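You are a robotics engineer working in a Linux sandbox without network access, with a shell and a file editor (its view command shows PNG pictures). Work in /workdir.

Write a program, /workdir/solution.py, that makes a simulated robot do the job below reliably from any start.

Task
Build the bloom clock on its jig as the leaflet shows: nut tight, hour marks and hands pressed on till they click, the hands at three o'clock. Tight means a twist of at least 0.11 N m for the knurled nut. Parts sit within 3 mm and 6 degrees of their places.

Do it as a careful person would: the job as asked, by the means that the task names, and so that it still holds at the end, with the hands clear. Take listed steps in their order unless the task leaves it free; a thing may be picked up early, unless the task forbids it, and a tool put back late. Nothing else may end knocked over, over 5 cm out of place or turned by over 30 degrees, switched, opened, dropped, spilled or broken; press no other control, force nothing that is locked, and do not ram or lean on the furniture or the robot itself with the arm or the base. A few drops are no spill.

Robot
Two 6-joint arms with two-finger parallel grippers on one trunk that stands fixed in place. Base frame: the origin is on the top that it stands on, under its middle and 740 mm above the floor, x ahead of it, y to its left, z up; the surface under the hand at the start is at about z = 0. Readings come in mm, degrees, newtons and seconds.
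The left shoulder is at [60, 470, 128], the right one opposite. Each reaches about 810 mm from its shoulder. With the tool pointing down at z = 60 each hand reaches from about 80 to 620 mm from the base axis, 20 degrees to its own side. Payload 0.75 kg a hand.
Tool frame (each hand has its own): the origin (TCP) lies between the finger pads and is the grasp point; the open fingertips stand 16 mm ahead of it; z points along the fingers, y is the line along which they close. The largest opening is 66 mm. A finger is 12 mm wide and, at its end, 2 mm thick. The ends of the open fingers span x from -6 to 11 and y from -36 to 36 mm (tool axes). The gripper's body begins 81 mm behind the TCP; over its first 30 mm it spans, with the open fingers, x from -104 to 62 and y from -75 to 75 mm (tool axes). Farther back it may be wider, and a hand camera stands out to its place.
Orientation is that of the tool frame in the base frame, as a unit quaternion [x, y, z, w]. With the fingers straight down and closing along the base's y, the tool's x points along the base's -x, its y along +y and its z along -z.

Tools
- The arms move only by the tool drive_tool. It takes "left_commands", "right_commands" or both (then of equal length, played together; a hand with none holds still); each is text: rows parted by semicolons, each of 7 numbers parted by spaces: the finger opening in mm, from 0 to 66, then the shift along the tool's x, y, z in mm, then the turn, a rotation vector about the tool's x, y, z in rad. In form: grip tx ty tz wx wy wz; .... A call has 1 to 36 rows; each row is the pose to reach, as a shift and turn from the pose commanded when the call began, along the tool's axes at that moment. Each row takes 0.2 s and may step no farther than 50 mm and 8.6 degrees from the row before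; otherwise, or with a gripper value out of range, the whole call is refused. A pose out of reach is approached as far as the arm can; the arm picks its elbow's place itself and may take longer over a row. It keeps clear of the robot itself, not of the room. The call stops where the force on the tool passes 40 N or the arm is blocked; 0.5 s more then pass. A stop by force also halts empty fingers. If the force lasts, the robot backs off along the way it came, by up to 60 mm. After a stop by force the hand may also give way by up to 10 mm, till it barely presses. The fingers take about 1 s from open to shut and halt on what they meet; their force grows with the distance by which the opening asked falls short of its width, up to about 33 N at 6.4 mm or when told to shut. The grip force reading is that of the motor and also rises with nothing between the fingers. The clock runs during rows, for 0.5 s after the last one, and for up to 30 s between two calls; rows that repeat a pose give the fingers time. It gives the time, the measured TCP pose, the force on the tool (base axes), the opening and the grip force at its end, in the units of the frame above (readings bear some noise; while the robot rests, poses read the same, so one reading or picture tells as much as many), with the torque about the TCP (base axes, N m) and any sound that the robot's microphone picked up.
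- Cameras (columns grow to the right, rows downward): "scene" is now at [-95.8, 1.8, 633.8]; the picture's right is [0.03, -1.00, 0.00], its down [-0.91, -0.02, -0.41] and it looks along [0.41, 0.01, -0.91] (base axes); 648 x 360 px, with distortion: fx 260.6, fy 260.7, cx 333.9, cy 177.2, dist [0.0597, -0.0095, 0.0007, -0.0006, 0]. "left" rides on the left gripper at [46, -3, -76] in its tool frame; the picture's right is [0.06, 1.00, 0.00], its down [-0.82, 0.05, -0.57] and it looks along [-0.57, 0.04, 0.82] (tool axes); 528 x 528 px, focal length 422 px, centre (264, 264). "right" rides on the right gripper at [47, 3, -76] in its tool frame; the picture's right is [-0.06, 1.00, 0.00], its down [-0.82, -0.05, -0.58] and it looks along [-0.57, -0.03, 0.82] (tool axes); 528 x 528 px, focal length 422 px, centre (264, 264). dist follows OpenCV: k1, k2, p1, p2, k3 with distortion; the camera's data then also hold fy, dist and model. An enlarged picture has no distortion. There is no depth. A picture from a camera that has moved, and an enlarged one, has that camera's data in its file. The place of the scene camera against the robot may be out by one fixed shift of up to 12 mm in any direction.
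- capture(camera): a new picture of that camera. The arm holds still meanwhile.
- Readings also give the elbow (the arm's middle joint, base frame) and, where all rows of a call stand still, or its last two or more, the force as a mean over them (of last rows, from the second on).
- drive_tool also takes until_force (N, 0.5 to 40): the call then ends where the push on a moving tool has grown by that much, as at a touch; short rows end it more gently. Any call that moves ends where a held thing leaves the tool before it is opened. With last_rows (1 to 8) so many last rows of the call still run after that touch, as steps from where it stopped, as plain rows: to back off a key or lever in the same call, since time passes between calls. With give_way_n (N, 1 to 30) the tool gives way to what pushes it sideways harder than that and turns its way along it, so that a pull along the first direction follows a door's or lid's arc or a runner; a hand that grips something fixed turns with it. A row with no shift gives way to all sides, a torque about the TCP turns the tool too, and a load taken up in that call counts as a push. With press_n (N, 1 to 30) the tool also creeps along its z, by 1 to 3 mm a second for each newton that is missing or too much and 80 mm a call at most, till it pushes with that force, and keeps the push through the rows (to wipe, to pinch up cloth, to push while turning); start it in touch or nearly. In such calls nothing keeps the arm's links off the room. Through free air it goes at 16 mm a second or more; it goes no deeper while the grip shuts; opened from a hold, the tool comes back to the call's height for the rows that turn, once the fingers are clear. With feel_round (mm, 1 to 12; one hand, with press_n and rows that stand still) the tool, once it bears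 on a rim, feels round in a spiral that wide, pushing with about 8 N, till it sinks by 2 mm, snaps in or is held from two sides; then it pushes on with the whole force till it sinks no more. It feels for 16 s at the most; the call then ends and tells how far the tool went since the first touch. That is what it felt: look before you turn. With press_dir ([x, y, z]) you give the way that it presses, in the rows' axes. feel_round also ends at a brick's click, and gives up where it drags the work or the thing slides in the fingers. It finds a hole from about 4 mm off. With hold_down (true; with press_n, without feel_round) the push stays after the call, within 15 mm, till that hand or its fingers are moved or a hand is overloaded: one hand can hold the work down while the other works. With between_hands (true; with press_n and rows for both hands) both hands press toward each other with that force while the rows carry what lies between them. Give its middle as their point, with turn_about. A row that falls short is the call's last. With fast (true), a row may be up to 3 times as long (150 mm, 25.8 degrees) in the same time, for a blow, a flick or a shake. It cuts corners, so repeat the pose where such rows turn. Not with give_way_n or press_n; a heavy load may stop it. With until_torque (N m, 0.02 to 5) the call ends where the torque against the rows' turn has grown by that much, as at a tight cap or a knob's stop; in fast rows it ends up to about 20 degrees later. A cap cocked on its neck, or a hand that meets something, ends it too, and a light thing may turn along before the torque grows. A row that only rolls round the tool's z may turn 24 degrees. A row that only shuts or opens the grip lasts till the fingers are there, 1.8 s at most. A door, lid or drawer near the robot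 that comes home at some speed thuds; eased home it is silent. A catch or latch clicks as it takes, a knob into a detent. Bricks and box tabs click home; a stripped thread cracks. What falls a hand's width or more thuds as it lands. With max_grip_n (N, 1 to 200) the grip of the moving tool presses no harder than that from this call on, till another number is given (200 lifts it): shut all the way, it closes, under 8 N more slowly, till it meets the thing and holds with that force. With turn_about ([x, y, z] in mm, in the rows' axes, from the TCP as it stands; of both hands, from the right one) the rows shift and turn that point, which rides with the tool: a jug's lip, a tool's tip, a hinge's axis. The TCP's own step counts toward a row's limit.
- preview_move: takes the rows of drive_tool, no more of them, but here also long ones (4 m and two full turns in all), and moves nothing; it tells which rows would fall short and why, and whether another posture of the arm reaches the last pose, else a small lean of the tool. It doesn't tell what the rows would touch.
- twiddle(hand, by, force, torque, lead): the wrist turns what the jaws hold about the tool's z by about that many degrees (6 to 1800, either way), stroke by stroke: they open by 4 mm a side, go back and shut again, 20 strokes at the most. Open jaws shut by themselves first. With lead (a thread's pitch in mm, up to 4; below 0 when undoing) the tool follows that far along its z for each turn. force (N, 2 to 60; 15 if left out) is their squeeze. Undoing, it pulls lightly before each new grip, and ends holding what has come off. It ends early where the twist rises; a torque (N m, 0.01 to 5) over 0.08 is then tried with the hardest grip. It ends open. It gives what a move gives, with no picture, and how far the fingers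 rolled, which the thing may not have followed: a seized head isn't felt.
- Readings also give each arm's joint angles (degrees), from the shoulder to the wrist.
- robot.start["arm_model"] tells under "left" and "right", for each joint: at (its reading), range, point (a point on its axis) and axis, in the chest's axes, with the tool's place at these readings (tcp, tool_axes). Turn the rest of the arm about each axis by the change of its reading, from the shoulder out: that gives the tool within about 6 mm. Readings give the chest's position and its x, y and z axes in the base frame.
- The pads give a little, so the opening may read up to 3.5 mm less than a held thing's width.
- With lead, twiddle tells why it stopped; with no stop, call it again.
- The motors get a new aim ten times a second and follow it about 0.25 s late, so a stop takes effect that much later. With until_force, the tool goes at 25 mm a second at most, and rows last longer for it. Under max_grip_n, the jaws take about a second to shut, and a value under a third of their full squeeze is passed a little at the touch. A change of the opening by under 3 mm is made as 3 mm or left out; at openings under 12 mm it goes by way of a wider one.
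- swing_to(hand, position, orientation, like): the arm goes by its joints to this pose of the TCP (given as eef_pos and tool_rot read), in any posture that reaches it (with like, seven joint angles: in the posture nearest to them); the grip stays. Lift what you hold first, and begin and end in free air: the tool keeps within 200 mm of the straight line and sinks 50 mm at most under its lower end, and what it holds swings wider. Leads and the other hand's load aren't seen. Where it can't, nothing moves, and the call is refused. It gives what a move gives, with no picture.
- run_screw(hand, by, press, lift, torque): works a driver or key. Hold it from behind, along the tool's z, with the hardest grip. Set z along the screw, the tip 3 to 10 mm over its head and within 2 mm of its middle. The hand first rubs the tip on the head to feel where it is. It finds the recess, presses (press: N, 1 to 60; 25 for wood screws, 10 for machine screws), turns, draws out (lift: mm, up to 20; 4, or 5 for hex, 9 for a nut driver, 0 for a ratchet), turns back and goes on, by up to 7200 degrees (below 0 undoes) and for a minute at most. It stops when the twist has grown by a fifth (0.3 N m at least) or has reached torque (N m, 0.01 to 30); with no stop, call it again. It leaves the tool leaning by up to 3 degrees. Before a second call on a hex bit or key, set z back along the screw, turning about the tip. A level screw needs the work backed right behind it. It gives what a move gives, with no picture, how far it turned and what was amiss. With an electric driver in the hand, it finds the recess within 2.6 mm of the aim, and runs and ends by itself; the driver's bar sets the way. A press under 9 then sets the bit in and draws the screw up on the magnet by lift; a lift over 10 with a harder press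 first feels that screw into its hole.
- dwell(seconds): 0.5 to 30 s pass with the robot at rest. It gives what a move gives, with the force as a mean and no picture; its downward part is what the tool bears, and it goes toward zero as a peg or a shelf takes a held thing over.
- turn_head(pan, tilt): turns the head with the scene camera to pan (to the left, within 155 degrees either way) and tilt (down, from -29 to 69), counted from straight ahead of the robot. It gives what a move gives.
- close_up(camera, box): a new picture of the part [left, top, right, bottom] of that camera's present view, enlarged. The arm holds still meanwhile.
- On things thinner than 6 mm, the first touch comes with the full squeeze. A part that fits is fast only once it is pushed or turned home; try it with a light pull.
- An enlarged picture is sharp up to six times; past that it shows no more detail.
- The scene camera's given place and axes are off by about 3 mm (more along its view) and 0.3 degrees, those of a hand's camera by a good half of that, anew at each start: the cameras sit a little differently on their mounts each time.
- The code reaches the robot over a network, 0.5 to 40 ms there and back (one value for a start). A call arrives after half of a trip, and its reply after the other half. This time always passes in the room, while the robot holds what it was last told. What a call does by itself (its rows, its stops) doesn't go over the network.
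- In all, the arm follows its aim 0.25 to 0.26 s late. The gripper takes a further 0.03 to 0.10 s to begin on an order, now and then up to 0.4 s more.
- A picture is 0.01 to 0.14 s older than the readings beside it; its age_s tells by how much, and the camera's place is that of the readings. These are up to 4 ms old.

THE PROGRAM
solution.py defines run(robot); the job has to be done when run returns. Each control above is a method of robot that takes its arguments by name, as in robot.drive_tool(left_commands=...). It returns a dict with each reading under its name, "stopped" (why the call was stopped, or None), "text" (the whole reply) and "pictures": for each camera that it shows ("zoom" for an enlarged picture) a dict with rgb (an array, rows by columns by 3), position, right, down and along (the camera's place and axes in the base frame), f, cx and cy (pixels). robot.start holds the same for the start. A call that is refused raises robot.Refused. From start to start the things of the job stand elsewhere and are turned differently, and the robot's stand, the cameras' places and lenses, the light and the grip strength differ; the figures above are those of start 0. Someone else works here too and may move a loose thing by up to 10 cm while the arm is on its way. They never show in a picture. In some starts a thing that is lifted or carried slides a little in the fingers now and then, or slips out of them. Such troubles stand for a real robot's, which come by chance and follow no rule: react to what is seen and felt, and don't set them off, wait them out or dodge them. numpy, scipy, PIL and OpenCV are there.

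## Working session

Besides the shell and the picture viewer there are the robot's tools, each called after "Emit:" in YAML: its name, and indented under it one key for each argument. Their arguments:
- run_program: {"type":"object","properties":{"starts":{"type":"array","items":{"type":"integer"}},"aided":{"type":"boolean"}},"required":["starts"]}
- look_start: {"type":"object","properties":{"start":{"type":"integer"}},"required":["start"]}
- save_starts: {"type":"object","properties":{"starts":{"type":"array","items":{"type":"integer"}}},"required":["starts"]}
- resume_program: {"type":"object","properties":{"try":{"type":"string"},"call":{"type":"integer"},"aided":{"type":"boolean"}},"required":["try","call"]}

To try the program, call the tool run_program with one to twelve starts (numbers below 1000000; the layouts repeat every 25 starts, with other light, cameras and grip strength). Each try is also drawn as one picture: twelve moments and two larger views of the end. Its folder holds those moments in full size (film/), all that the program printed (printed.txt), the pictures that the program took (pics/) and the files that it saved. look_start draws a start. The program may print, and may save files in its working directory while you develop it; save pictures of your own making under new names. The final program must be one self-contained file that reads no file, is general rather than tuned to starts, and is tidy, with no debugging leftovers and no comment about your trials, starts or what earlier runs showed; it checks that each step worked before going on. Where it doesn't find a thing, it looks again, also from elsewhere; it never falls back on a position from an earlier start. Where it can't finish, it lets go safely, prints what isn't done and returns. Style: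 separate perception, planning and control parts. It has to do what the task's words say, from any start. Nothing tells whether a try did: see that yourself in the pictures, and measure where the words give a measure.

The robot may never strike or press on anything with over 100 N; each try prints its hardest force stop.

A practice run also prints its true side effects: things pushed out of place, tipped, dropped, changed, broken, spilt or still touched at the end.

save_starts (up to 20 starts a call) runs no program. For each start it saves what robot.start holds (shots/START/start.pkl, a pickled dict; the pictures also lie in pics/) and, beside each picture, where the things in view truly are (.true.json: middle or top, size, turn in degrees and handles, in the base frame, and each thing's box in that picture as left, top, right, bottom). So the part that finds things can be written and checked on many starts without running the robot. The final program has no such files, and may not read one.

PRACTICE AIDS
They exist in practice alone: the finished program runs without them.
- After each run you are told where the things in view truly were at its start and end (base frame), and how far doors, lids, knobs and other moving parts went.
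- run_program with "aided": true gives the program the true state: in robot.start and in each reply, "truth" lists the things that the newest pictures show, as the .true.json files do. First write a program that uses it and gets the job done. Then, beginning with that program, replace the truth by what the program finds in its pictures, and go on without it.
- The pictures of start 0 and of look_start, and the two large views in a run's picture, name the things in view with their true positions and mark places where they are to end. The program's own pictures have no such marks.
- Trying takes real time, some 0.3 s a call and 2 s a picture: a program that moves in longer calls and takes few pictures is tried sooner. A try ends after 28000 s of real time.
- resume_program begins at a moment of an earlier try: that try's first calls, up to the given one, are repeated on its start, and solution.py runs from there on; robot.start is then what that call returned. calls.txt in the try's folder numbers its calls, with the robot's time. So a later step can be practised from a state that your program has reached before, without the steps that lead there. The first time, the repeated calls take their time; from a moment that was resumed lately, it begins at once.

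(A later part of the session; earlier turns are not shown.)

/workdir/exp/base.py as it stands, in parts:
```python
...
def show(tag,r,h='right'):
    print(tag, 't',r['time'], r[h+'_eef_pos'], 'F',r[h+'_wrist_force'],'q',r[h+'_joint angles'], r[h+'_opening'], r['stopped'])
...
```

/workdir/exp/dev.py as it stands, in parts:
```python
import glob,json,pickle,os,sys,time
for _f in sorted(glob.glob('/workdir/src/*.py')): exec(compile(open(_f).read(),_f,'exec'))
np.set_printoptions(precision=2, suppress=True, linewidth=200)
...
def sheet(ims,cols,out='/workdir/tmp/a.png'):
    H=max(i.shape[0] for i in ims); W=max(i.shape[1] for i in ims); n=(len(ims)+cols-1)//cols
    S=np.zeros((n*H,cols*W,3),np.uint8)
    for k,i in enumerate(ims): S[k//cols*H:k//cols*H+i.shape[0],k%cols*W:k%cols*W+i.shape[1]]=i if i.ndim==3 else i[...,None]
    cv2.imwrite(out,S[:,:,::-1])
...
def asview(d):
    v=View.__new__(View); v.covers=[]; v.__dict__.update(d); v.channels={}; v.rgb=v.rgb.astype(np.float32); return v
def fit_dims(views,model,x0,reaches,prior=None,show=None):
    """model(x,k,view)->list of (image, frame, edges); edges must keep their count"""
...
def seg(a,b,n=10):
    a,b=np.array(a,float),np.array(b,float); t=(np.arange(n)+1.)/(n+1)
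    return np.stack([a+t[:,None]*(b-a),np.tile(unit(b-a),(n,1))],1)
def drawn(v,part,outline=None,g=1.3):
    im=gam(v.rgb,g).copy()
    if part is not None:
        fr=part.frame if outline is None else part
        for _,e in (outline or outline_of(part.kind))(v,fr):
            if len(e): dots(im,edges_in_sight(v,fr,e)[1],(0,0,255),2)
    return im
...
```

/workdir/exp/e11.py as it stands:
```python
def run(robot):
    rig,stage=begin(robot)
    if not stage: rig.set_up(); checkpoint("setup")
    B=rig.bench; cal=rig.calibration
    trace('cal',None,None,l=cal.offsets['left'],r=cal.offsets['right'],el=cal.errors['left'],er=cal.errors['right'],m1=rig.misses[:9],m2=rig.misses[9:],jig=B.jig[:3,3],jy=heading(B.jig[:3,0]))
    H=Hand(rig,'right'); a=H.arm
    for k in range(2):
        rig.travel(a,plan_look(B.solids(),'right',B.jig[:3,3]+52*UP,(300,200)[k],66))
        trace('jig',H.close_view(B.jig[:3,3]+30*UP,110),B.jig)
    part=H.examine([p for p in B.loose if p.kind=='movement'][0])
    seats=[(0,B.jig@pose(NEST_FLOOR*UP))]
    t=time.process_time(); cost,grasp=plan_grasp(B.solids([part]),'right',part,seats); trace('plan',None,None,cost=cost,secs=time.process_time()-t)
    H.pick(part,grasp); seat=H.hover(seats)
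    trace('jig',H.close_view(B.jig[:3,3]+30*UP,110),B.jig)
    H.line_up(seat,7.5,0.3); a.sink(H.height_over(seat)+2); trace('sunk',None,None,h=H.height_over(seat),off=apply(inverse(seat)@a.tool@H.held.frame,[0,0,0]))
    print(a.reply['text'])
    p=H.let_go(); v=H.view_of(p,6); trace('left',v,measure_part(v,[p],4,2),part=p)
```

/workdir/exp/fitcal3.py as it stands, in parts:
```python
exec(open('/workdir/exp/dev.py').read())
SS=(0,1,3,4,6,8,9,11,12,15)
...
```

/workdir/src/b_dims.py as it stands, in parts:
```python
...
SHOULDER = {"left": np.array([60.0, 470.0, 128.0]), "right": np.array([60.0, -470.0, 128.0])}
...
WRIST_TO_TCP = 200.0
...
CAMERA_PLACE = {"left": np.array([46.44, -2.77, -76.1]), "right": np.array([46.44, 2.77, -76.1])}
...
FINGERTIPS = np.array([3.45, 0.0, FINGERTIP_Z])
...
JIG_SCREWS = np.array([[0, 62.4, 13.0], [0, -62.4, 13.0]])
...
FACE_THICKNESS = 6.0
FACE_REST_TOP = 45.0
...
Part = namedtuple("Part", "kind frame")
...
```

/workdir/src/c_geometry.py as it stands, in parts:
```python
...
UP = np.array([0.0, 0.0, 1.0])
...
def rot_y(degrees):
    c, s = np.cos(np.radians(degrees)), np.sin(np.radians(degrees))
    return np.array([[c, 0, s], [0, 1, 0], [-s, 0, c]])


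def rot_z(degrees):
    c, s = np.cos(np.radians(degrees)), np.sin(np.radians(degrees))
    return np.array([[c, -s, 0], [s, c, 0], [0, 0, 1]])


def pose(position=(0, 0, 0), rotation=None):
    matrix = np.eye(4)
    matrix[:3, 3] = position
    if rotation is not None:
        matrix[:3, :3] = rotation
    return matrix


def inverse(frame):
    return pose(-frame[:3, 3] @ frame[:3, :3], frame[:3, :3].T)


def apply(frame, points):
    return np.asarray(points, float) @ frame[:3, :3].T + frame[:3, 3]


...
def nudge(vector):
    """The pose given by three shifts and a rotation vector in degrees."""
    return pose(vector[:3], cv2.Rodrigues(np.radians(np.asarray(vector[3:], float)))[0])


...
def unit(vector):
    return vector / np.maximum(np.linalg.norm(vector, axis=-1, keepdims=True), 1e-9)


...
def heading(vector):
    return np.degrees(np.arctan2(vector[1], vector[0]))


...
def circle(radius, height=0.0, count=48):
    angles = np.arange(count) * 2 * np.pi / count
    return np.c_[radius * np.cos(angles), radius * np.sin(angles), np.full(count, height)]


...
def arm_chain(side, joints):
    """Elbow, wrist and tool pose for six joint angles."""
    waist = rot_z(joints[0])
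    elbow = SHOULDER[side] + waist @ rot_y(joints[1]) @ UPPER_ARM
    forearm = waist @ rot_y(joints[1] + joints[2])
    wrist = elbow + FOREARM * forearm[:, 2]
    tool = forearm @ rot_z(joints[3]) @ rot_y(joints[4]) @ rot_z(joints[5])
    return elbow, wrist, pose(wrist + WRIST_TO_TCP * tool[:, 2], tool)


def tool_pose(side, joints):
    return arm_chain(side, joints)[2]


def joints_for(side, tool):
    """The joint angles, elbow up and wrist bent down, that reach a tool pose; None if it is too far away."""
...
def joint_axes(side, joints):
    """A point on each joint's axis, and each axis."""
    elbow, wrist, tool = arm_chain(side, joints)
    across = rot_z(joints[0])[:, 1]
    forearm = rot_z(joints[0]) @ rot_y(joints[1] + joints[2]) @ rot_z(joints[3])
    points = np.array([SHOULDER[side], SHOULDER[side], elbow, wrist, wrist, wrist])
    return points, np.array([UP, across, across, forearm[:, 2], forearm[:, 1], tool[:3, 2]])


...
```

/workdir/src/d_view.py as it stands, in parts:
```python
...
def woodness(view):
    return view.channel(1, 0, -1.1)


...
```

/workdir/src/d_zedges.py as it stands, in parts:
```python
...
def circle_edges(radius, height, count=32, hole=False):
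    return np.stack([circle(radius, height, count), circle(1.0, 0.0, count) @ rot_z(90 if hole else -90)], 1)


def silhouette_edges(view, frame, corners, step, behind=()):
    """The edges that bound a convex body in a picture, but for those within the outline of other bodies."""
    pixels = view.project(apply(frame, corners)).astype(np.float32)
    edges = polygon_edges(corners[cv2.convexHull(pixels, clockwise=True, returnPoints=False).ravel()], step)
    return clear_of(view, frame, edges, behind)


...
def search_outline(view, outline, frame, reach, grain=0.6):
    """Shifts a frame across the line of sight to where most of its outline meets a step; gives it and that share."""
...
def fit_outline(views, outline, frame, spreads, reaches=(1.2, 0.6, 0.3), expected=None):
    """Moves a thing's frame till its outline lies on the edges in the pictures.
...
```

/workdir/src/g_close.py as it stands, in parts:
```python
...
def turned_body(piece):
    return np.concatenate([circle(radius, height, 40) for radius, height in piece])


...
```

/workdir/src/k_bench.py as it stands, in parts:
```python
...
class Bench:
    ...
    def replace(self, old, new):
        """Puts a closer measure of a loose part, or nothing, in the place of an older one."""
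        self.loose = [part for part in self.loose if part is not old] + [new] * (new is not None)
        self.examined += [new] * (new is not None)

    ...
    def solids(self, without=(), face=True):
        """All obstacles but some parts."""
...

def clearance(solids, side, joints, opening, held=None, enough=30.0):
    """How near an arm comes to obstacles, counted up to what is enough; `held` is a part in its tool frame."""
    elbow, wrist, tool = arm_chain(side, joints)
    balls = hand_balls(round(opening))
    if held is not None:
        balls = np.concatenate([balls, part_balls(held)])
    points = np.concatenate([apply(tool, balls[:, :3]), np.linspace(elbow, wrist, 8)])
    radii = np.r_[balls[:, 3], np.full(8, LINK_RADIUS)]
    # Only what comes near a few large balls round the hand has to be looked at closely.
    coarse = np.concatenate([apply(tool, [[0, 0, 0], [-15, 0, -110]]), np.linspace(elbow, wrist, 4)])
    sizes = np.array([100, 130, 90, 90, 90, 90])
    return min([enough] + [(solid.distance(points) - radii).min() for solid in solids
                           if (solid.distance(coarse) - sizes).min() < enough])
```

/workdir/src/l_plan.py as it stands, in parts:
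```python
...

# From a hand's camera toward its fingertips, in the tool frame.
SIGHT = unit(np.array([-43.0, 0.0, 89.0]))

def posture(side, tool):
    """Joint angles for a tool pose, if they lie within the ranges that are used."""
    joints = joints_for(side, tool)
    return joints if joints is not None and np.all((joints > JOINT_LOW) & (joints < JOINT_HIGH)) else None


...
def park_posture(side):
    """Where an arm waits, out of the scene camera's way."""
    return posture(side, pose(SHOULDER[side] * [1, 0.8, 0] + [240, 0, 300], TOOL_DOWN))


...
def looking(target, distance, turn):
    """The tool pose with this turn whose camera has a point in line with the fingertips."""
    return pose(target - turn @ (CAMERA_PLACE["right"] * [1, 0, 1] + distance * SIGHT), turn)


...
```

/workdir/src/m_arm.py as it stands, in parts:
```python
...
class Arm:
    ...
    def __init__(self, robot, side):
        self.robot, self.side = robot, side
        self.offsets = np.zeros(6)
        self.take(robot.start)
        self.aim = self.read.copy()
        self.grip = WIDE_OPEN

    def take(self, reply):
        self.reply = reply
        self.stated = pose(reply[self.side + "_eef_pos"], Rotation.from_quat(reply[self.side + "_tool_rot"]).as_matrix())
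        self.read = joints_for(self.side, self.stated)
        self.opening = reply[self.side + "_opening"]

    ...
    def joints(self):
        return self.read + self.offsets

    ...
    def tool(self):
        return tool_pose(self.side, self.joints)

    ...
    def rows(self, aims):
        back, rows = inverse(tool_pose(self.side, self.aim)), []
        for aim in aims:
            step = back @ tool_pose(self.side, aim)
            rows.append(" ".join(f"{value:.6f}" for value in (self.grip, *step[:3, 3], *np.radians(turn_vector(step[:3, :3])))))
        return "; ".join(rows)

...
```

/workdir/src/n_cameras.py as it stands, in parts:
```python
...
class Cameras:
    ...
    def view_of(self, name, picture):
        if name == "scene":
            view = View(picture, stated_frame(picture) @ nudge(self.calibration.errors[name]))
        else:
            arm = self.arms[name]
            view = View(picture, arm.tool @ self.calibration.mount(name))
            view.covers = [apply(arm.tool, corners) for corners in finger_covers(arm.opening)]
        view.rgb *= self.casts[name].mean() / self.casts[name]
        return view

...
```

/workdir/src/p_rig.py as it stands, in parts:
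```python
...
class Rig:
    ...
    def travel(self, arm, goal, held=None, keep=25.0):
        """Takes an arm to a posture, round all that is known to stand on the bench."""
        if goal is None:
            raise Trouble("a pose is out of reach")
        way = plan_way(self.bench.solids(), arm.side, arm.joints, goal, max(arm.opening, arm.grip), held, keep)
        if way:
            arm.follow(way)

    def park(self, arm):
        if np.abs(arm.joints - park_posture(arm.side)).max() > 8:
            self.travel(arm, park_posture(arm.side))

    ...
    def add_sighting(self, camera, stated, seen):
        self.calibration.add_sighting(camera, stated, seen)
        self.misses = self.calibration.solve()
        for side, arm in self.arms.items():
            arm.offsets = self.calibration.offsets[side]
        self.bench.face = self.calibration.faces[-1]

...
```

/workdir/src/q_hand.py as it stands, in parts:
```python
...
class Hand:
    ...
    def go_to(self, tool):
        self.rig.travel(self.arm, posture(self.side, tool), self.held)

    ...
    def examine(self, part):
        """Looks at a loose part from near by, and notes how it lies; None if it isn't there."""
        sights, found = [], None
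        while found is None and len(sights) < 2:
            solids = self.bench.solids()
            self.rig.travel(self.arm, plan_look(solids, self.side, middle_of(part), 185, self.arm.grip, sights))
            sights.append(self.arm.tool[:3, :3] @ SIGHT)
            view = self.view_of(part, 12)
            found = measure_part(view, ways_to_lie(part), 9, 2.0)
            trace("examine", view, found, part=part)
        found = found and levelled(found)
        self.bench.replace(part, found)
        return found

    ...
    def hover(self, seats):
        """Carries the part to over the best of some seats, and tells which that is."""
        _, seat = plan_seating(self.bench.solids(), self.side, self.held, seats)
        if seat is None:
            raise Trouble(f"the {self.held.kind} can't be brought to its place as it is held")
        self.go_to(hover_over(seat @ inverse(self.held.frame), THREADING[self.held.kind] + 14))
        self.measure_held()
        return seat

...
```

```bash
cd /workdir
python3 - <<'EOF'
import re
def rd(f): return open('/workdir/src/'+f).read()
def wr(f,s): open('/workdir/src/'+f,'w').write(s)
def sub(f,a,b,n=1):
    s=rd(f); assert a in s,(f,a); wr(f,s.replace(a,b,n))
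s=rd('c_geometry.py'); s=re.sub(r'\bside\b(?!\.)','base',s); wr('c_geometry.py',s)
sub('c_geometry.py','''    """Elbow, wrist and tool pose for six joint angles."""
    waist = rot_z(joints[0])
    elbow = SHOULDER[base] + waist''','''    """Elbow, wrist and tool pose for six joint angles; an arm's base is the fixed frame at its shoulder."""
    waist = base[:3, :3] @ rot_z(joints[0])
    elbow = base[:3, 3] + waist''')
sub('c_geometry.py','''    wrist = tool[:3, 3] - WRIST_TO_TCP * tool[:3, 2] - SHOULDER[base]
''','''    tool = inverse(base) @ tool
    wrist = tool[:3, 3] - WRIST_TO_TCP * tool[:3, 2]
''')
sub('c_geometry.py','''    across = rot_z(joints[0])[:, 1]
    forearm = rot_z(joints[0]) @ rot_y(joints[1] + joints[2]) @ rot_z(joints[3])
    points = np.array([SHOULDER[base], SHOULDER[base], elbow, wrist, wrist, wrist])
    return points, np.array([UP, across, across,''','''    waist = base[:3, :3] @ rot_z(joints[0])
    forearm = waist @ rot_y(joints[1] + joints[2]) @ rot_z(joints[3])
    points = np.array([base[:3, 3], base[:3, 3], elbow, wrist, wrist, wrist])
    return points, np.array([waist[:, 2], waist[:, 1], waist[:, 1],''')
sub('k_bench.py','def clearance(solids, side,','def clearance(solids, base,'); sub('k_bench.py','arm_chain(side,','arm_chain(base,')
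for f in ('l_plan.py','l_transfer.py'):
    s=re.sub(r'\bside\b','base',rd(f)); s=s.replace('SHOULDER[base]','base[:3, 3]').replace('CAMERA_PLACE[base]','EYE').replace('CAMERA_PLACE["right"] * [1, 0, 1]','EYE'); wr(f,s)
sub('l_plan.py','# From a hand\'s camera toward its fingertips, in the tool frame.\n','# About where a hand\'s camera is in the tool frame, and the way from there to the fingertips.\nEYE = np.mean(list(CAMERA_PLACE.values()), 0)\n')
s=rd('m_arm.py')
s=s.replace('''        self.offsets = np.zeros(6)
''','''        self.stated_base = self.base = pose(SHOULDER[side])
        self.offsets = np.zeros(6)
''').replace('joints_for(self.side, self.stated)','joints_for(self.stated_base, self.stated)').replace('tool_pose(self.side, self.aim)','tool_pose(self.stated_base, self.aim)').replace('tool_pose(self.side, aim)','tool_pose(self.stated_base, aim)')
s=re.sub(r'(tool_pose|levers|joint_torques|joint_axes|leg_size|plan_slide)\(self\.side',r'\1(self.base',s); wr('m_arm.py',s)
s=rd('p_rig.py'); s=s.replace('solids(), arm.side,','solids(), arm.base,').replace('park_posture(arm.side)','park_posture(arm.base)').replace('            arm.offsets = self.calibration.offsets[side]\n','            arm.base, arm.offsets = self.calibration.bases[side], self.calibration.offsets[side]\n'); wr('p_rig.py',s)
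s=rd('q_hand.py'); s=s.replace('posture(self.side,','posture(self.arm.base,').replace('solids, self.side,','solids, self.arm.base,').replace('solids(), self.side,','solids(), self.arm.base,'); wr('q_hand.py',s)
EOF
cat > src/j_calibration.py <<'EOF'


# ======================================================================================
# Calibration: where the arms and the cameras truly are
# ======================================================================================

Sighting = namedtuple("Sighting", "camera stated seen place")


class Calibration:
    """The errors of the joints' readings, the arms' bases and the cameras, fitted to sightings of the face and of the fingertips."""

    # How large the errors may be: of each arm's joints, of its base, of its camera, and of the scene camera.
    SPREADS = np.array([[2.5] * 6] * 2 + [[3.5, 3.5, 1.5, 0.35, 0.35, 0.05]] * 2 + [[1.2, 1.2, 2, 0.25, 0.25, 0.25]] * 2
                       + [[8, 8, 8, 0.3, 0.3, 0.3]])

    def __init__(self, mount_turns):
        self.stated_mounts = {side: pose(CAMERA_PLACE[side], mount_turns[side]) for side in SHOULDER}
        self.errors = np.zeros_like(self.SPREADS)
        self.offsets, self.bases, self.mounts = self.meaning(self.errors)
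        self.fingertips = {}
        self.faces = []
        self.sightings = []

    def meaning(self, errors):
        """Each arm's true joint angles less its read ones, its base, and each camera's pose in its tool's or stated frame."""
        bases = {side: pose(SHOULDER[side]) @ nudge(error) for side, error in zip(SHOULDER, errors[2:])}
        mounts = {side: self.stated_mounts[side] @ nudge(error) for side, error in zip(SHOULDER, errors[4:])}
        return dict(zip(SHOULDER, errors)), bases, {**mounts, "scene": nudge(errors[6])}

    def add_face(self, face):
        """Starts a new place at which the face lies still."""
        self.faces.append(face)

    def add_sighting(self, camera, stated, seen):
        """The face's pose as a camera sees it; `stated` is the scene camera's stated pose, or an arm's read joints."""
        self.sightings.append(Sighting(camera, stated, seen, len(self.faces) - 1))

    def add_fingertips(self, side, seen):
        """The point between the fingertips as that hand's camera sees it."""
        self.fingertips[side] = seen

    def solve(self):
        """Fits everything anew; gives each sighting's miss in units of its expected scatter."""
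        def unpack(values):
            errors, changes = np.split(values.reshape(-1, 6), [len(self.errors)])
            return errors, [face @ nudge(change) for face, change in zip(self.faces, changes)]

        def misses(values):
            errors, faces = unpack(values)
            offsets, bases, mounts = self.meaning(errors)
            result = []
            for camera, stated, seen, place in self.sightings:
                carrier = stated if camera == "scene" else tool_pose(bases[camera], stated + offsets[camera])
                expected = inverse(carrier @ mounts[camera]) @ faces[place]
                turn = np.degrees(cv2.Rodrigues(expected[:3, :3] @ seen[:3, :3].T)[0].ravel())
                miss = np.r_[(expected[:3, 3] - seen[:3, 3]) / (0.1 + 0.0006 * seen[2, 3]), turn / 0.08]
                result.append(miss / (1 + (miss @ miss / 40) ** 2) ** 0.125)
            result += [(apply(mounts[side], seen) - FINGERTIPS) / 0.2 for side, seen in self.fingertips.items()]
            result += [face[:2, 2] / 0.002 for face in faces]
            result.append([(faces[0][2, 3] - FACE_REST_TOP - FACE_THICKNESS) / 0.2])
            return np.concatenate(result + [(errors / self.SPREADS).ravel()])

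        start = np.r_[self.errors.ravel(), np.zeros(6 * len(self.faces))]
        fit = least_squares(misses, start, method="lm", max_nfev=5 * (len(start) + 1))
        self.errors, self.faces = unpack(fit.x)
        self.offsets, self.bases, self.mounts = self.meaning(self.errors)
        return np.sqrt((fit.fun[:6 * len(self.sightings)].reshape(-1, 6) ** 2).mean(1))
EOF
sed -i 's/stated_frame(picture) @ nudge(self.calibration.errors\[name\])/stated_frame(picture) @ self.calibration.mounts[name]/; s/self.calibration.mount(name)/self.calibration.mounts[name]/' src/n_cameras.py
sed -i "s/,el=cal.errors\['left'\],er=cal.errors\['right'\]/,bl=cal.errors[2],br=cal.errors[3],er=cal.errors[5]/; s/solids(),'right'/solids(),a.base/; s/\[part\]),'right'/[part]),a.base/" exp/e11.py
grep -n "side" src/c_geometry.py src/l_*.py | head; ./build.sh exp/trace.py exp/e11.py
cat > tmp/show.py <<'EOF'
exec(open('/workdir/exp/dev.py').read())
# show.py cols size run:ids ...
cols,size=int(sys.argv[1]),int(sys.argv[2]); ims=[]
for a in sys.argv[3:]:
    r,ids=a.split(':'); r=glob.glob(f'/workdir/runs/{r.replace("_","_start")}*' if '*' in r else f'/workdir/runs/{r.replace("_","_start")}')[0]
    fs=sorted(glob.glob(r+'/v*.pkl')) if ids=='all' else [f'{r}/v{int(i):03d}.pkl' for i in ids.split(',')]
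    for f in fs:
        tag,v,res,kw,arms=pickle.load(open(f,'rb')); v=asview(v)
        p=Part(*res) if isinstance(res,tuple) else Part(*kw['part']) if 'part' in kw else None
        im=drawn(v,p); im=cv2.resize(im,(size,size*im.shape[0]//im.shape[1]),interpolation=cv2.INTER_AREA); cv2.putText(im,f'{f[-7:-4]} {tag}'+('' if isinstance(res,tuple) else ' ?'),(5,20),0,.6,(255,255,0),2); ims.append(im)
sheet(ims,cols)
EOF
python3 tmp/show.py 4 470 019_0:1,2,3,5 019_4:1,2,3,5
```

```text
src/c_geometry.py:154:    """Fingers down, the camera looking toward a heading; a pitch over 0 raises the camera's side."""
src/l_plan.py:126:    """An easy posture from which the hand's camera sees a point, from other sides than those to be avoided."""
src/l_transfer.py:36:    """The tool's pose in a part's frame, with the fingertips as far down its sides as they may be."""
src/l_transfer.py:40:    aside = -2.6 if kind == "nut" and pitch == 0 else np.clip(-pitch / 22, -2, 2)
src/l_transfer.py:41:    height = grip.lowest + (5 - abs(aside)) * abs(np.sin(np.radians(pitch)))
src/l_transfer.py:42:    return pose(height * UP - turn @ (FINGERTIPS + [aside, 0, 0]), turn)
```

View /workdir/tmp/a.png

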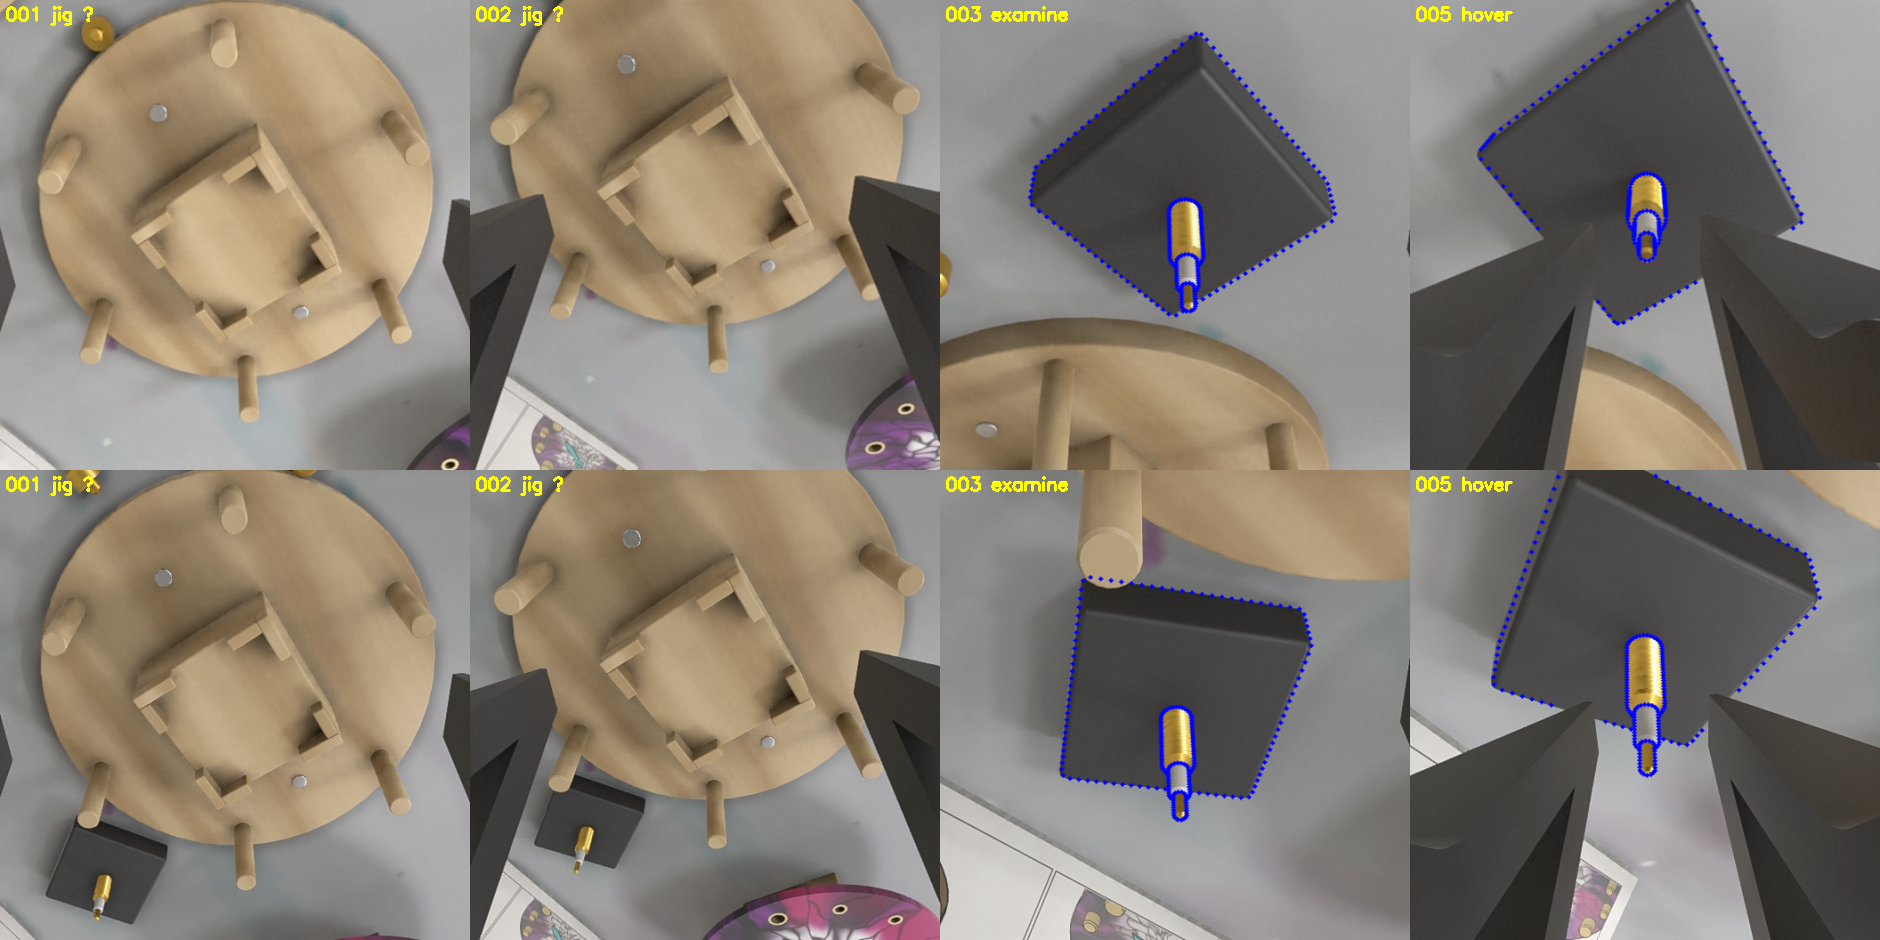

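```bash
cd /workdir; cat > tmp/t.py <<'EOF'
exec(open('/workdir/exp/dev.py').read())
V=[];F=[]
for r in ('019_start0','019_start4'):
    for i in (1,2):
        tag,v,res,kw,arms=pickle.load(open(f'runs/{r}/v{i:03d}.pkl','rb')); V.append(asview(v)); F.append(res)
def rough(v,fr): return [(woodness(v),silhouette_edges(v,fr,turned_body([(97,0),(97,12)]),5))]+[(-woodness(v),circle_edges(4,13.5,20)+[[s*[1,1,0],0*s]]) for s in JIG_SCREWS]
F=[fit_outline([v],rough,search_outline(v,rough,f,8,1)[0],(3,3,3,0,0,2),(3,2,1))[0] for v,f in zip(V,F)]
names='R top sR sy sz pc pR pz no nf nt ni bl'.split()
x0=[97,12,4,62.4,13.5,84,4.5,58.5,34,41,48.5,28.8,14]
def model(x,k,v):
    fr=F[k]@nudge(x[13+6*k:19+6*k]); R,top,sR,sy,sz,pc,pR,pz,no,nf,nt,ni,bl=x[:13]
    eye=apply(inverse(F[k]),v.eye); c=circle_edges(R,top,90); far=(circle(1,0,90)@unit(eye*[1,1,0]))<.1
    out=[(v.rgb,fr,c[far])]+[(v.rgb,fr,circle_edges(sR,sz,20)+[[[0,s*sy,0],[0,0,0]]]) for s in (1,-1)]
    out+=[(v.rgb,fr,circle_edges(pR,pz,16)+[[p,[0,0,0]]]) for p in circle(pc,0,6)]
    for a in range(0,360,90):
        f=fr@pose(rotation=rot_z(a))
        out+=[(v.rgb,f,np.r_[seg([no,-bl,nf],[no,bl,nf],8),seg([no,bl,nt],[no,no,nt],6),seg([no,-bl,nt],[no,-no,nt],6),seg([ni,bl,nt],[ni,ni,nt],5),seg([ni,-bl,nt],[ni,-ni,nt],5),seg([ni,bl,nt],[no,bl,nt],2),seg([ni,-bl,nt],[no,-bl,nt],2)])]
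    return out
show=[]
x,m=fit_dims(V,model,np.r_[x0,np.zeros(24)],(2.5,1.5,1,.7),prior=np.r_[np.r_[2,.01,np.ones(11)*2],np.tile([2,2,.3,.1,.1,1],4)],show=show)
print(dict(zip(names,x[:13].round(2).tolist())),m); print(x[13:].reshape(4,6))
for k in range(4): f=F[k]@nudge(x[13+6*k:19+6*k]); print(f[:3,3],heading(f[:3,0]))
sheet([cv2.resize(s,None,fx=1.7,fy=1.7) for s in (show[1],show[2])],2)
EOF
python3 tmp/t.py
```

```text
{'R': 96.62, 'top': 12.0, 'sR': 3.72, 'sy': 63.37, 'sz': 13.38, 'pc': 85.73, 'pR': 4.67, 'pz': 59.98, 'no': 34.49, 'nf': 40.46, 'nt': 49.6, 'ni': 29.37, 'bl': 14.49} 0.07587075187924461
[[-0.12  0.12 -0.04 -0.48 -0.53 -0.07]
 [-0.2   0.44  0.03 -0.53 -0.39  0.15]
 [-0.15  0.16  0.03 -0.45 -0.56  0.01]
 [-0.29  0.17 -0.   -0.31 -0.5  -0.03]]
[312.11 -53.86  -4.73] 0.6030387154746193
[311.05 -54.69  -2.44] 0.7995532629189179
[312.45 -59.74  -4.39] -1.0081654594237144
[312.41 -59.56  -2.54] -0.9118820661349003
```

View /workdir/tmp/a.png

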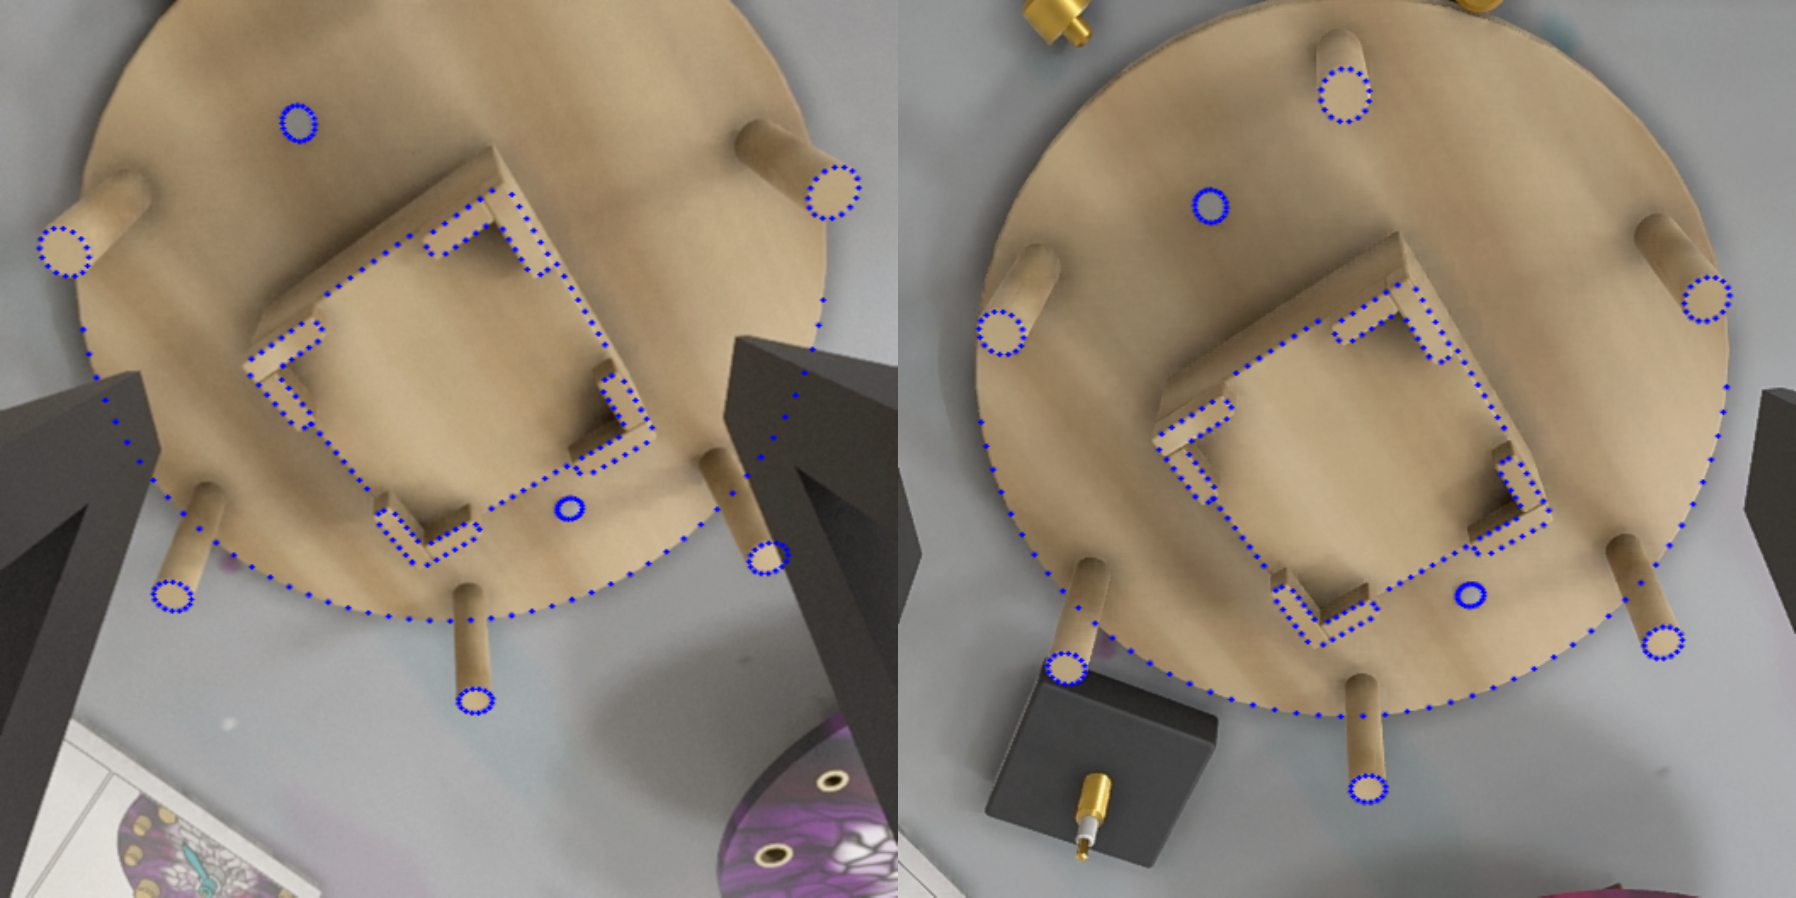

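```bash
cd /workdir; ls; wc -l src/*.py exp/*.py
```

```text
__pycache__
build.sh
ckpt
exp
pics
runs
sheet.py
shots
solution.py
src
start0
tmp
    15 src/a_head.py
    76 src/b_dims.py
   155 src/c_geometry.py
   180 src/d_view.py
   117 src/d_zedges.py
    88 src/e_face.py
   145 src/f_survey.py
   120 src/g_close.py
    68 src/j_calibration.py
   147 src/k_bench.py
   152 src/l_plan.py
   114 src/l_transfer.py
   140 src/m_arm.py
    56 src/n_cameras.py
   109 src/p_rig.py
    99 src/q_hand.py
    43 exp/base.py
    39 exp/calib.py
    52 exp/dev.py
    25 exp/e1.py
    29 exp/e10.py
    17 exp/e11.py
    21 exp/e2.py
    24 exp/e3.py
    28 exp/e4.py
    24 exp/e5.py
    20 exp/e6.py
    19 exp/e7.py
    17 exp/e8.py
    11 exp/e9.py
    28 exp/fitcal.py
    19 exp/fitcal2.py
    36 exp/fitcal3.py
    38 exp/rings.py
    72 exp/trace.py
    26 exp/vis.py
  2369 total
```

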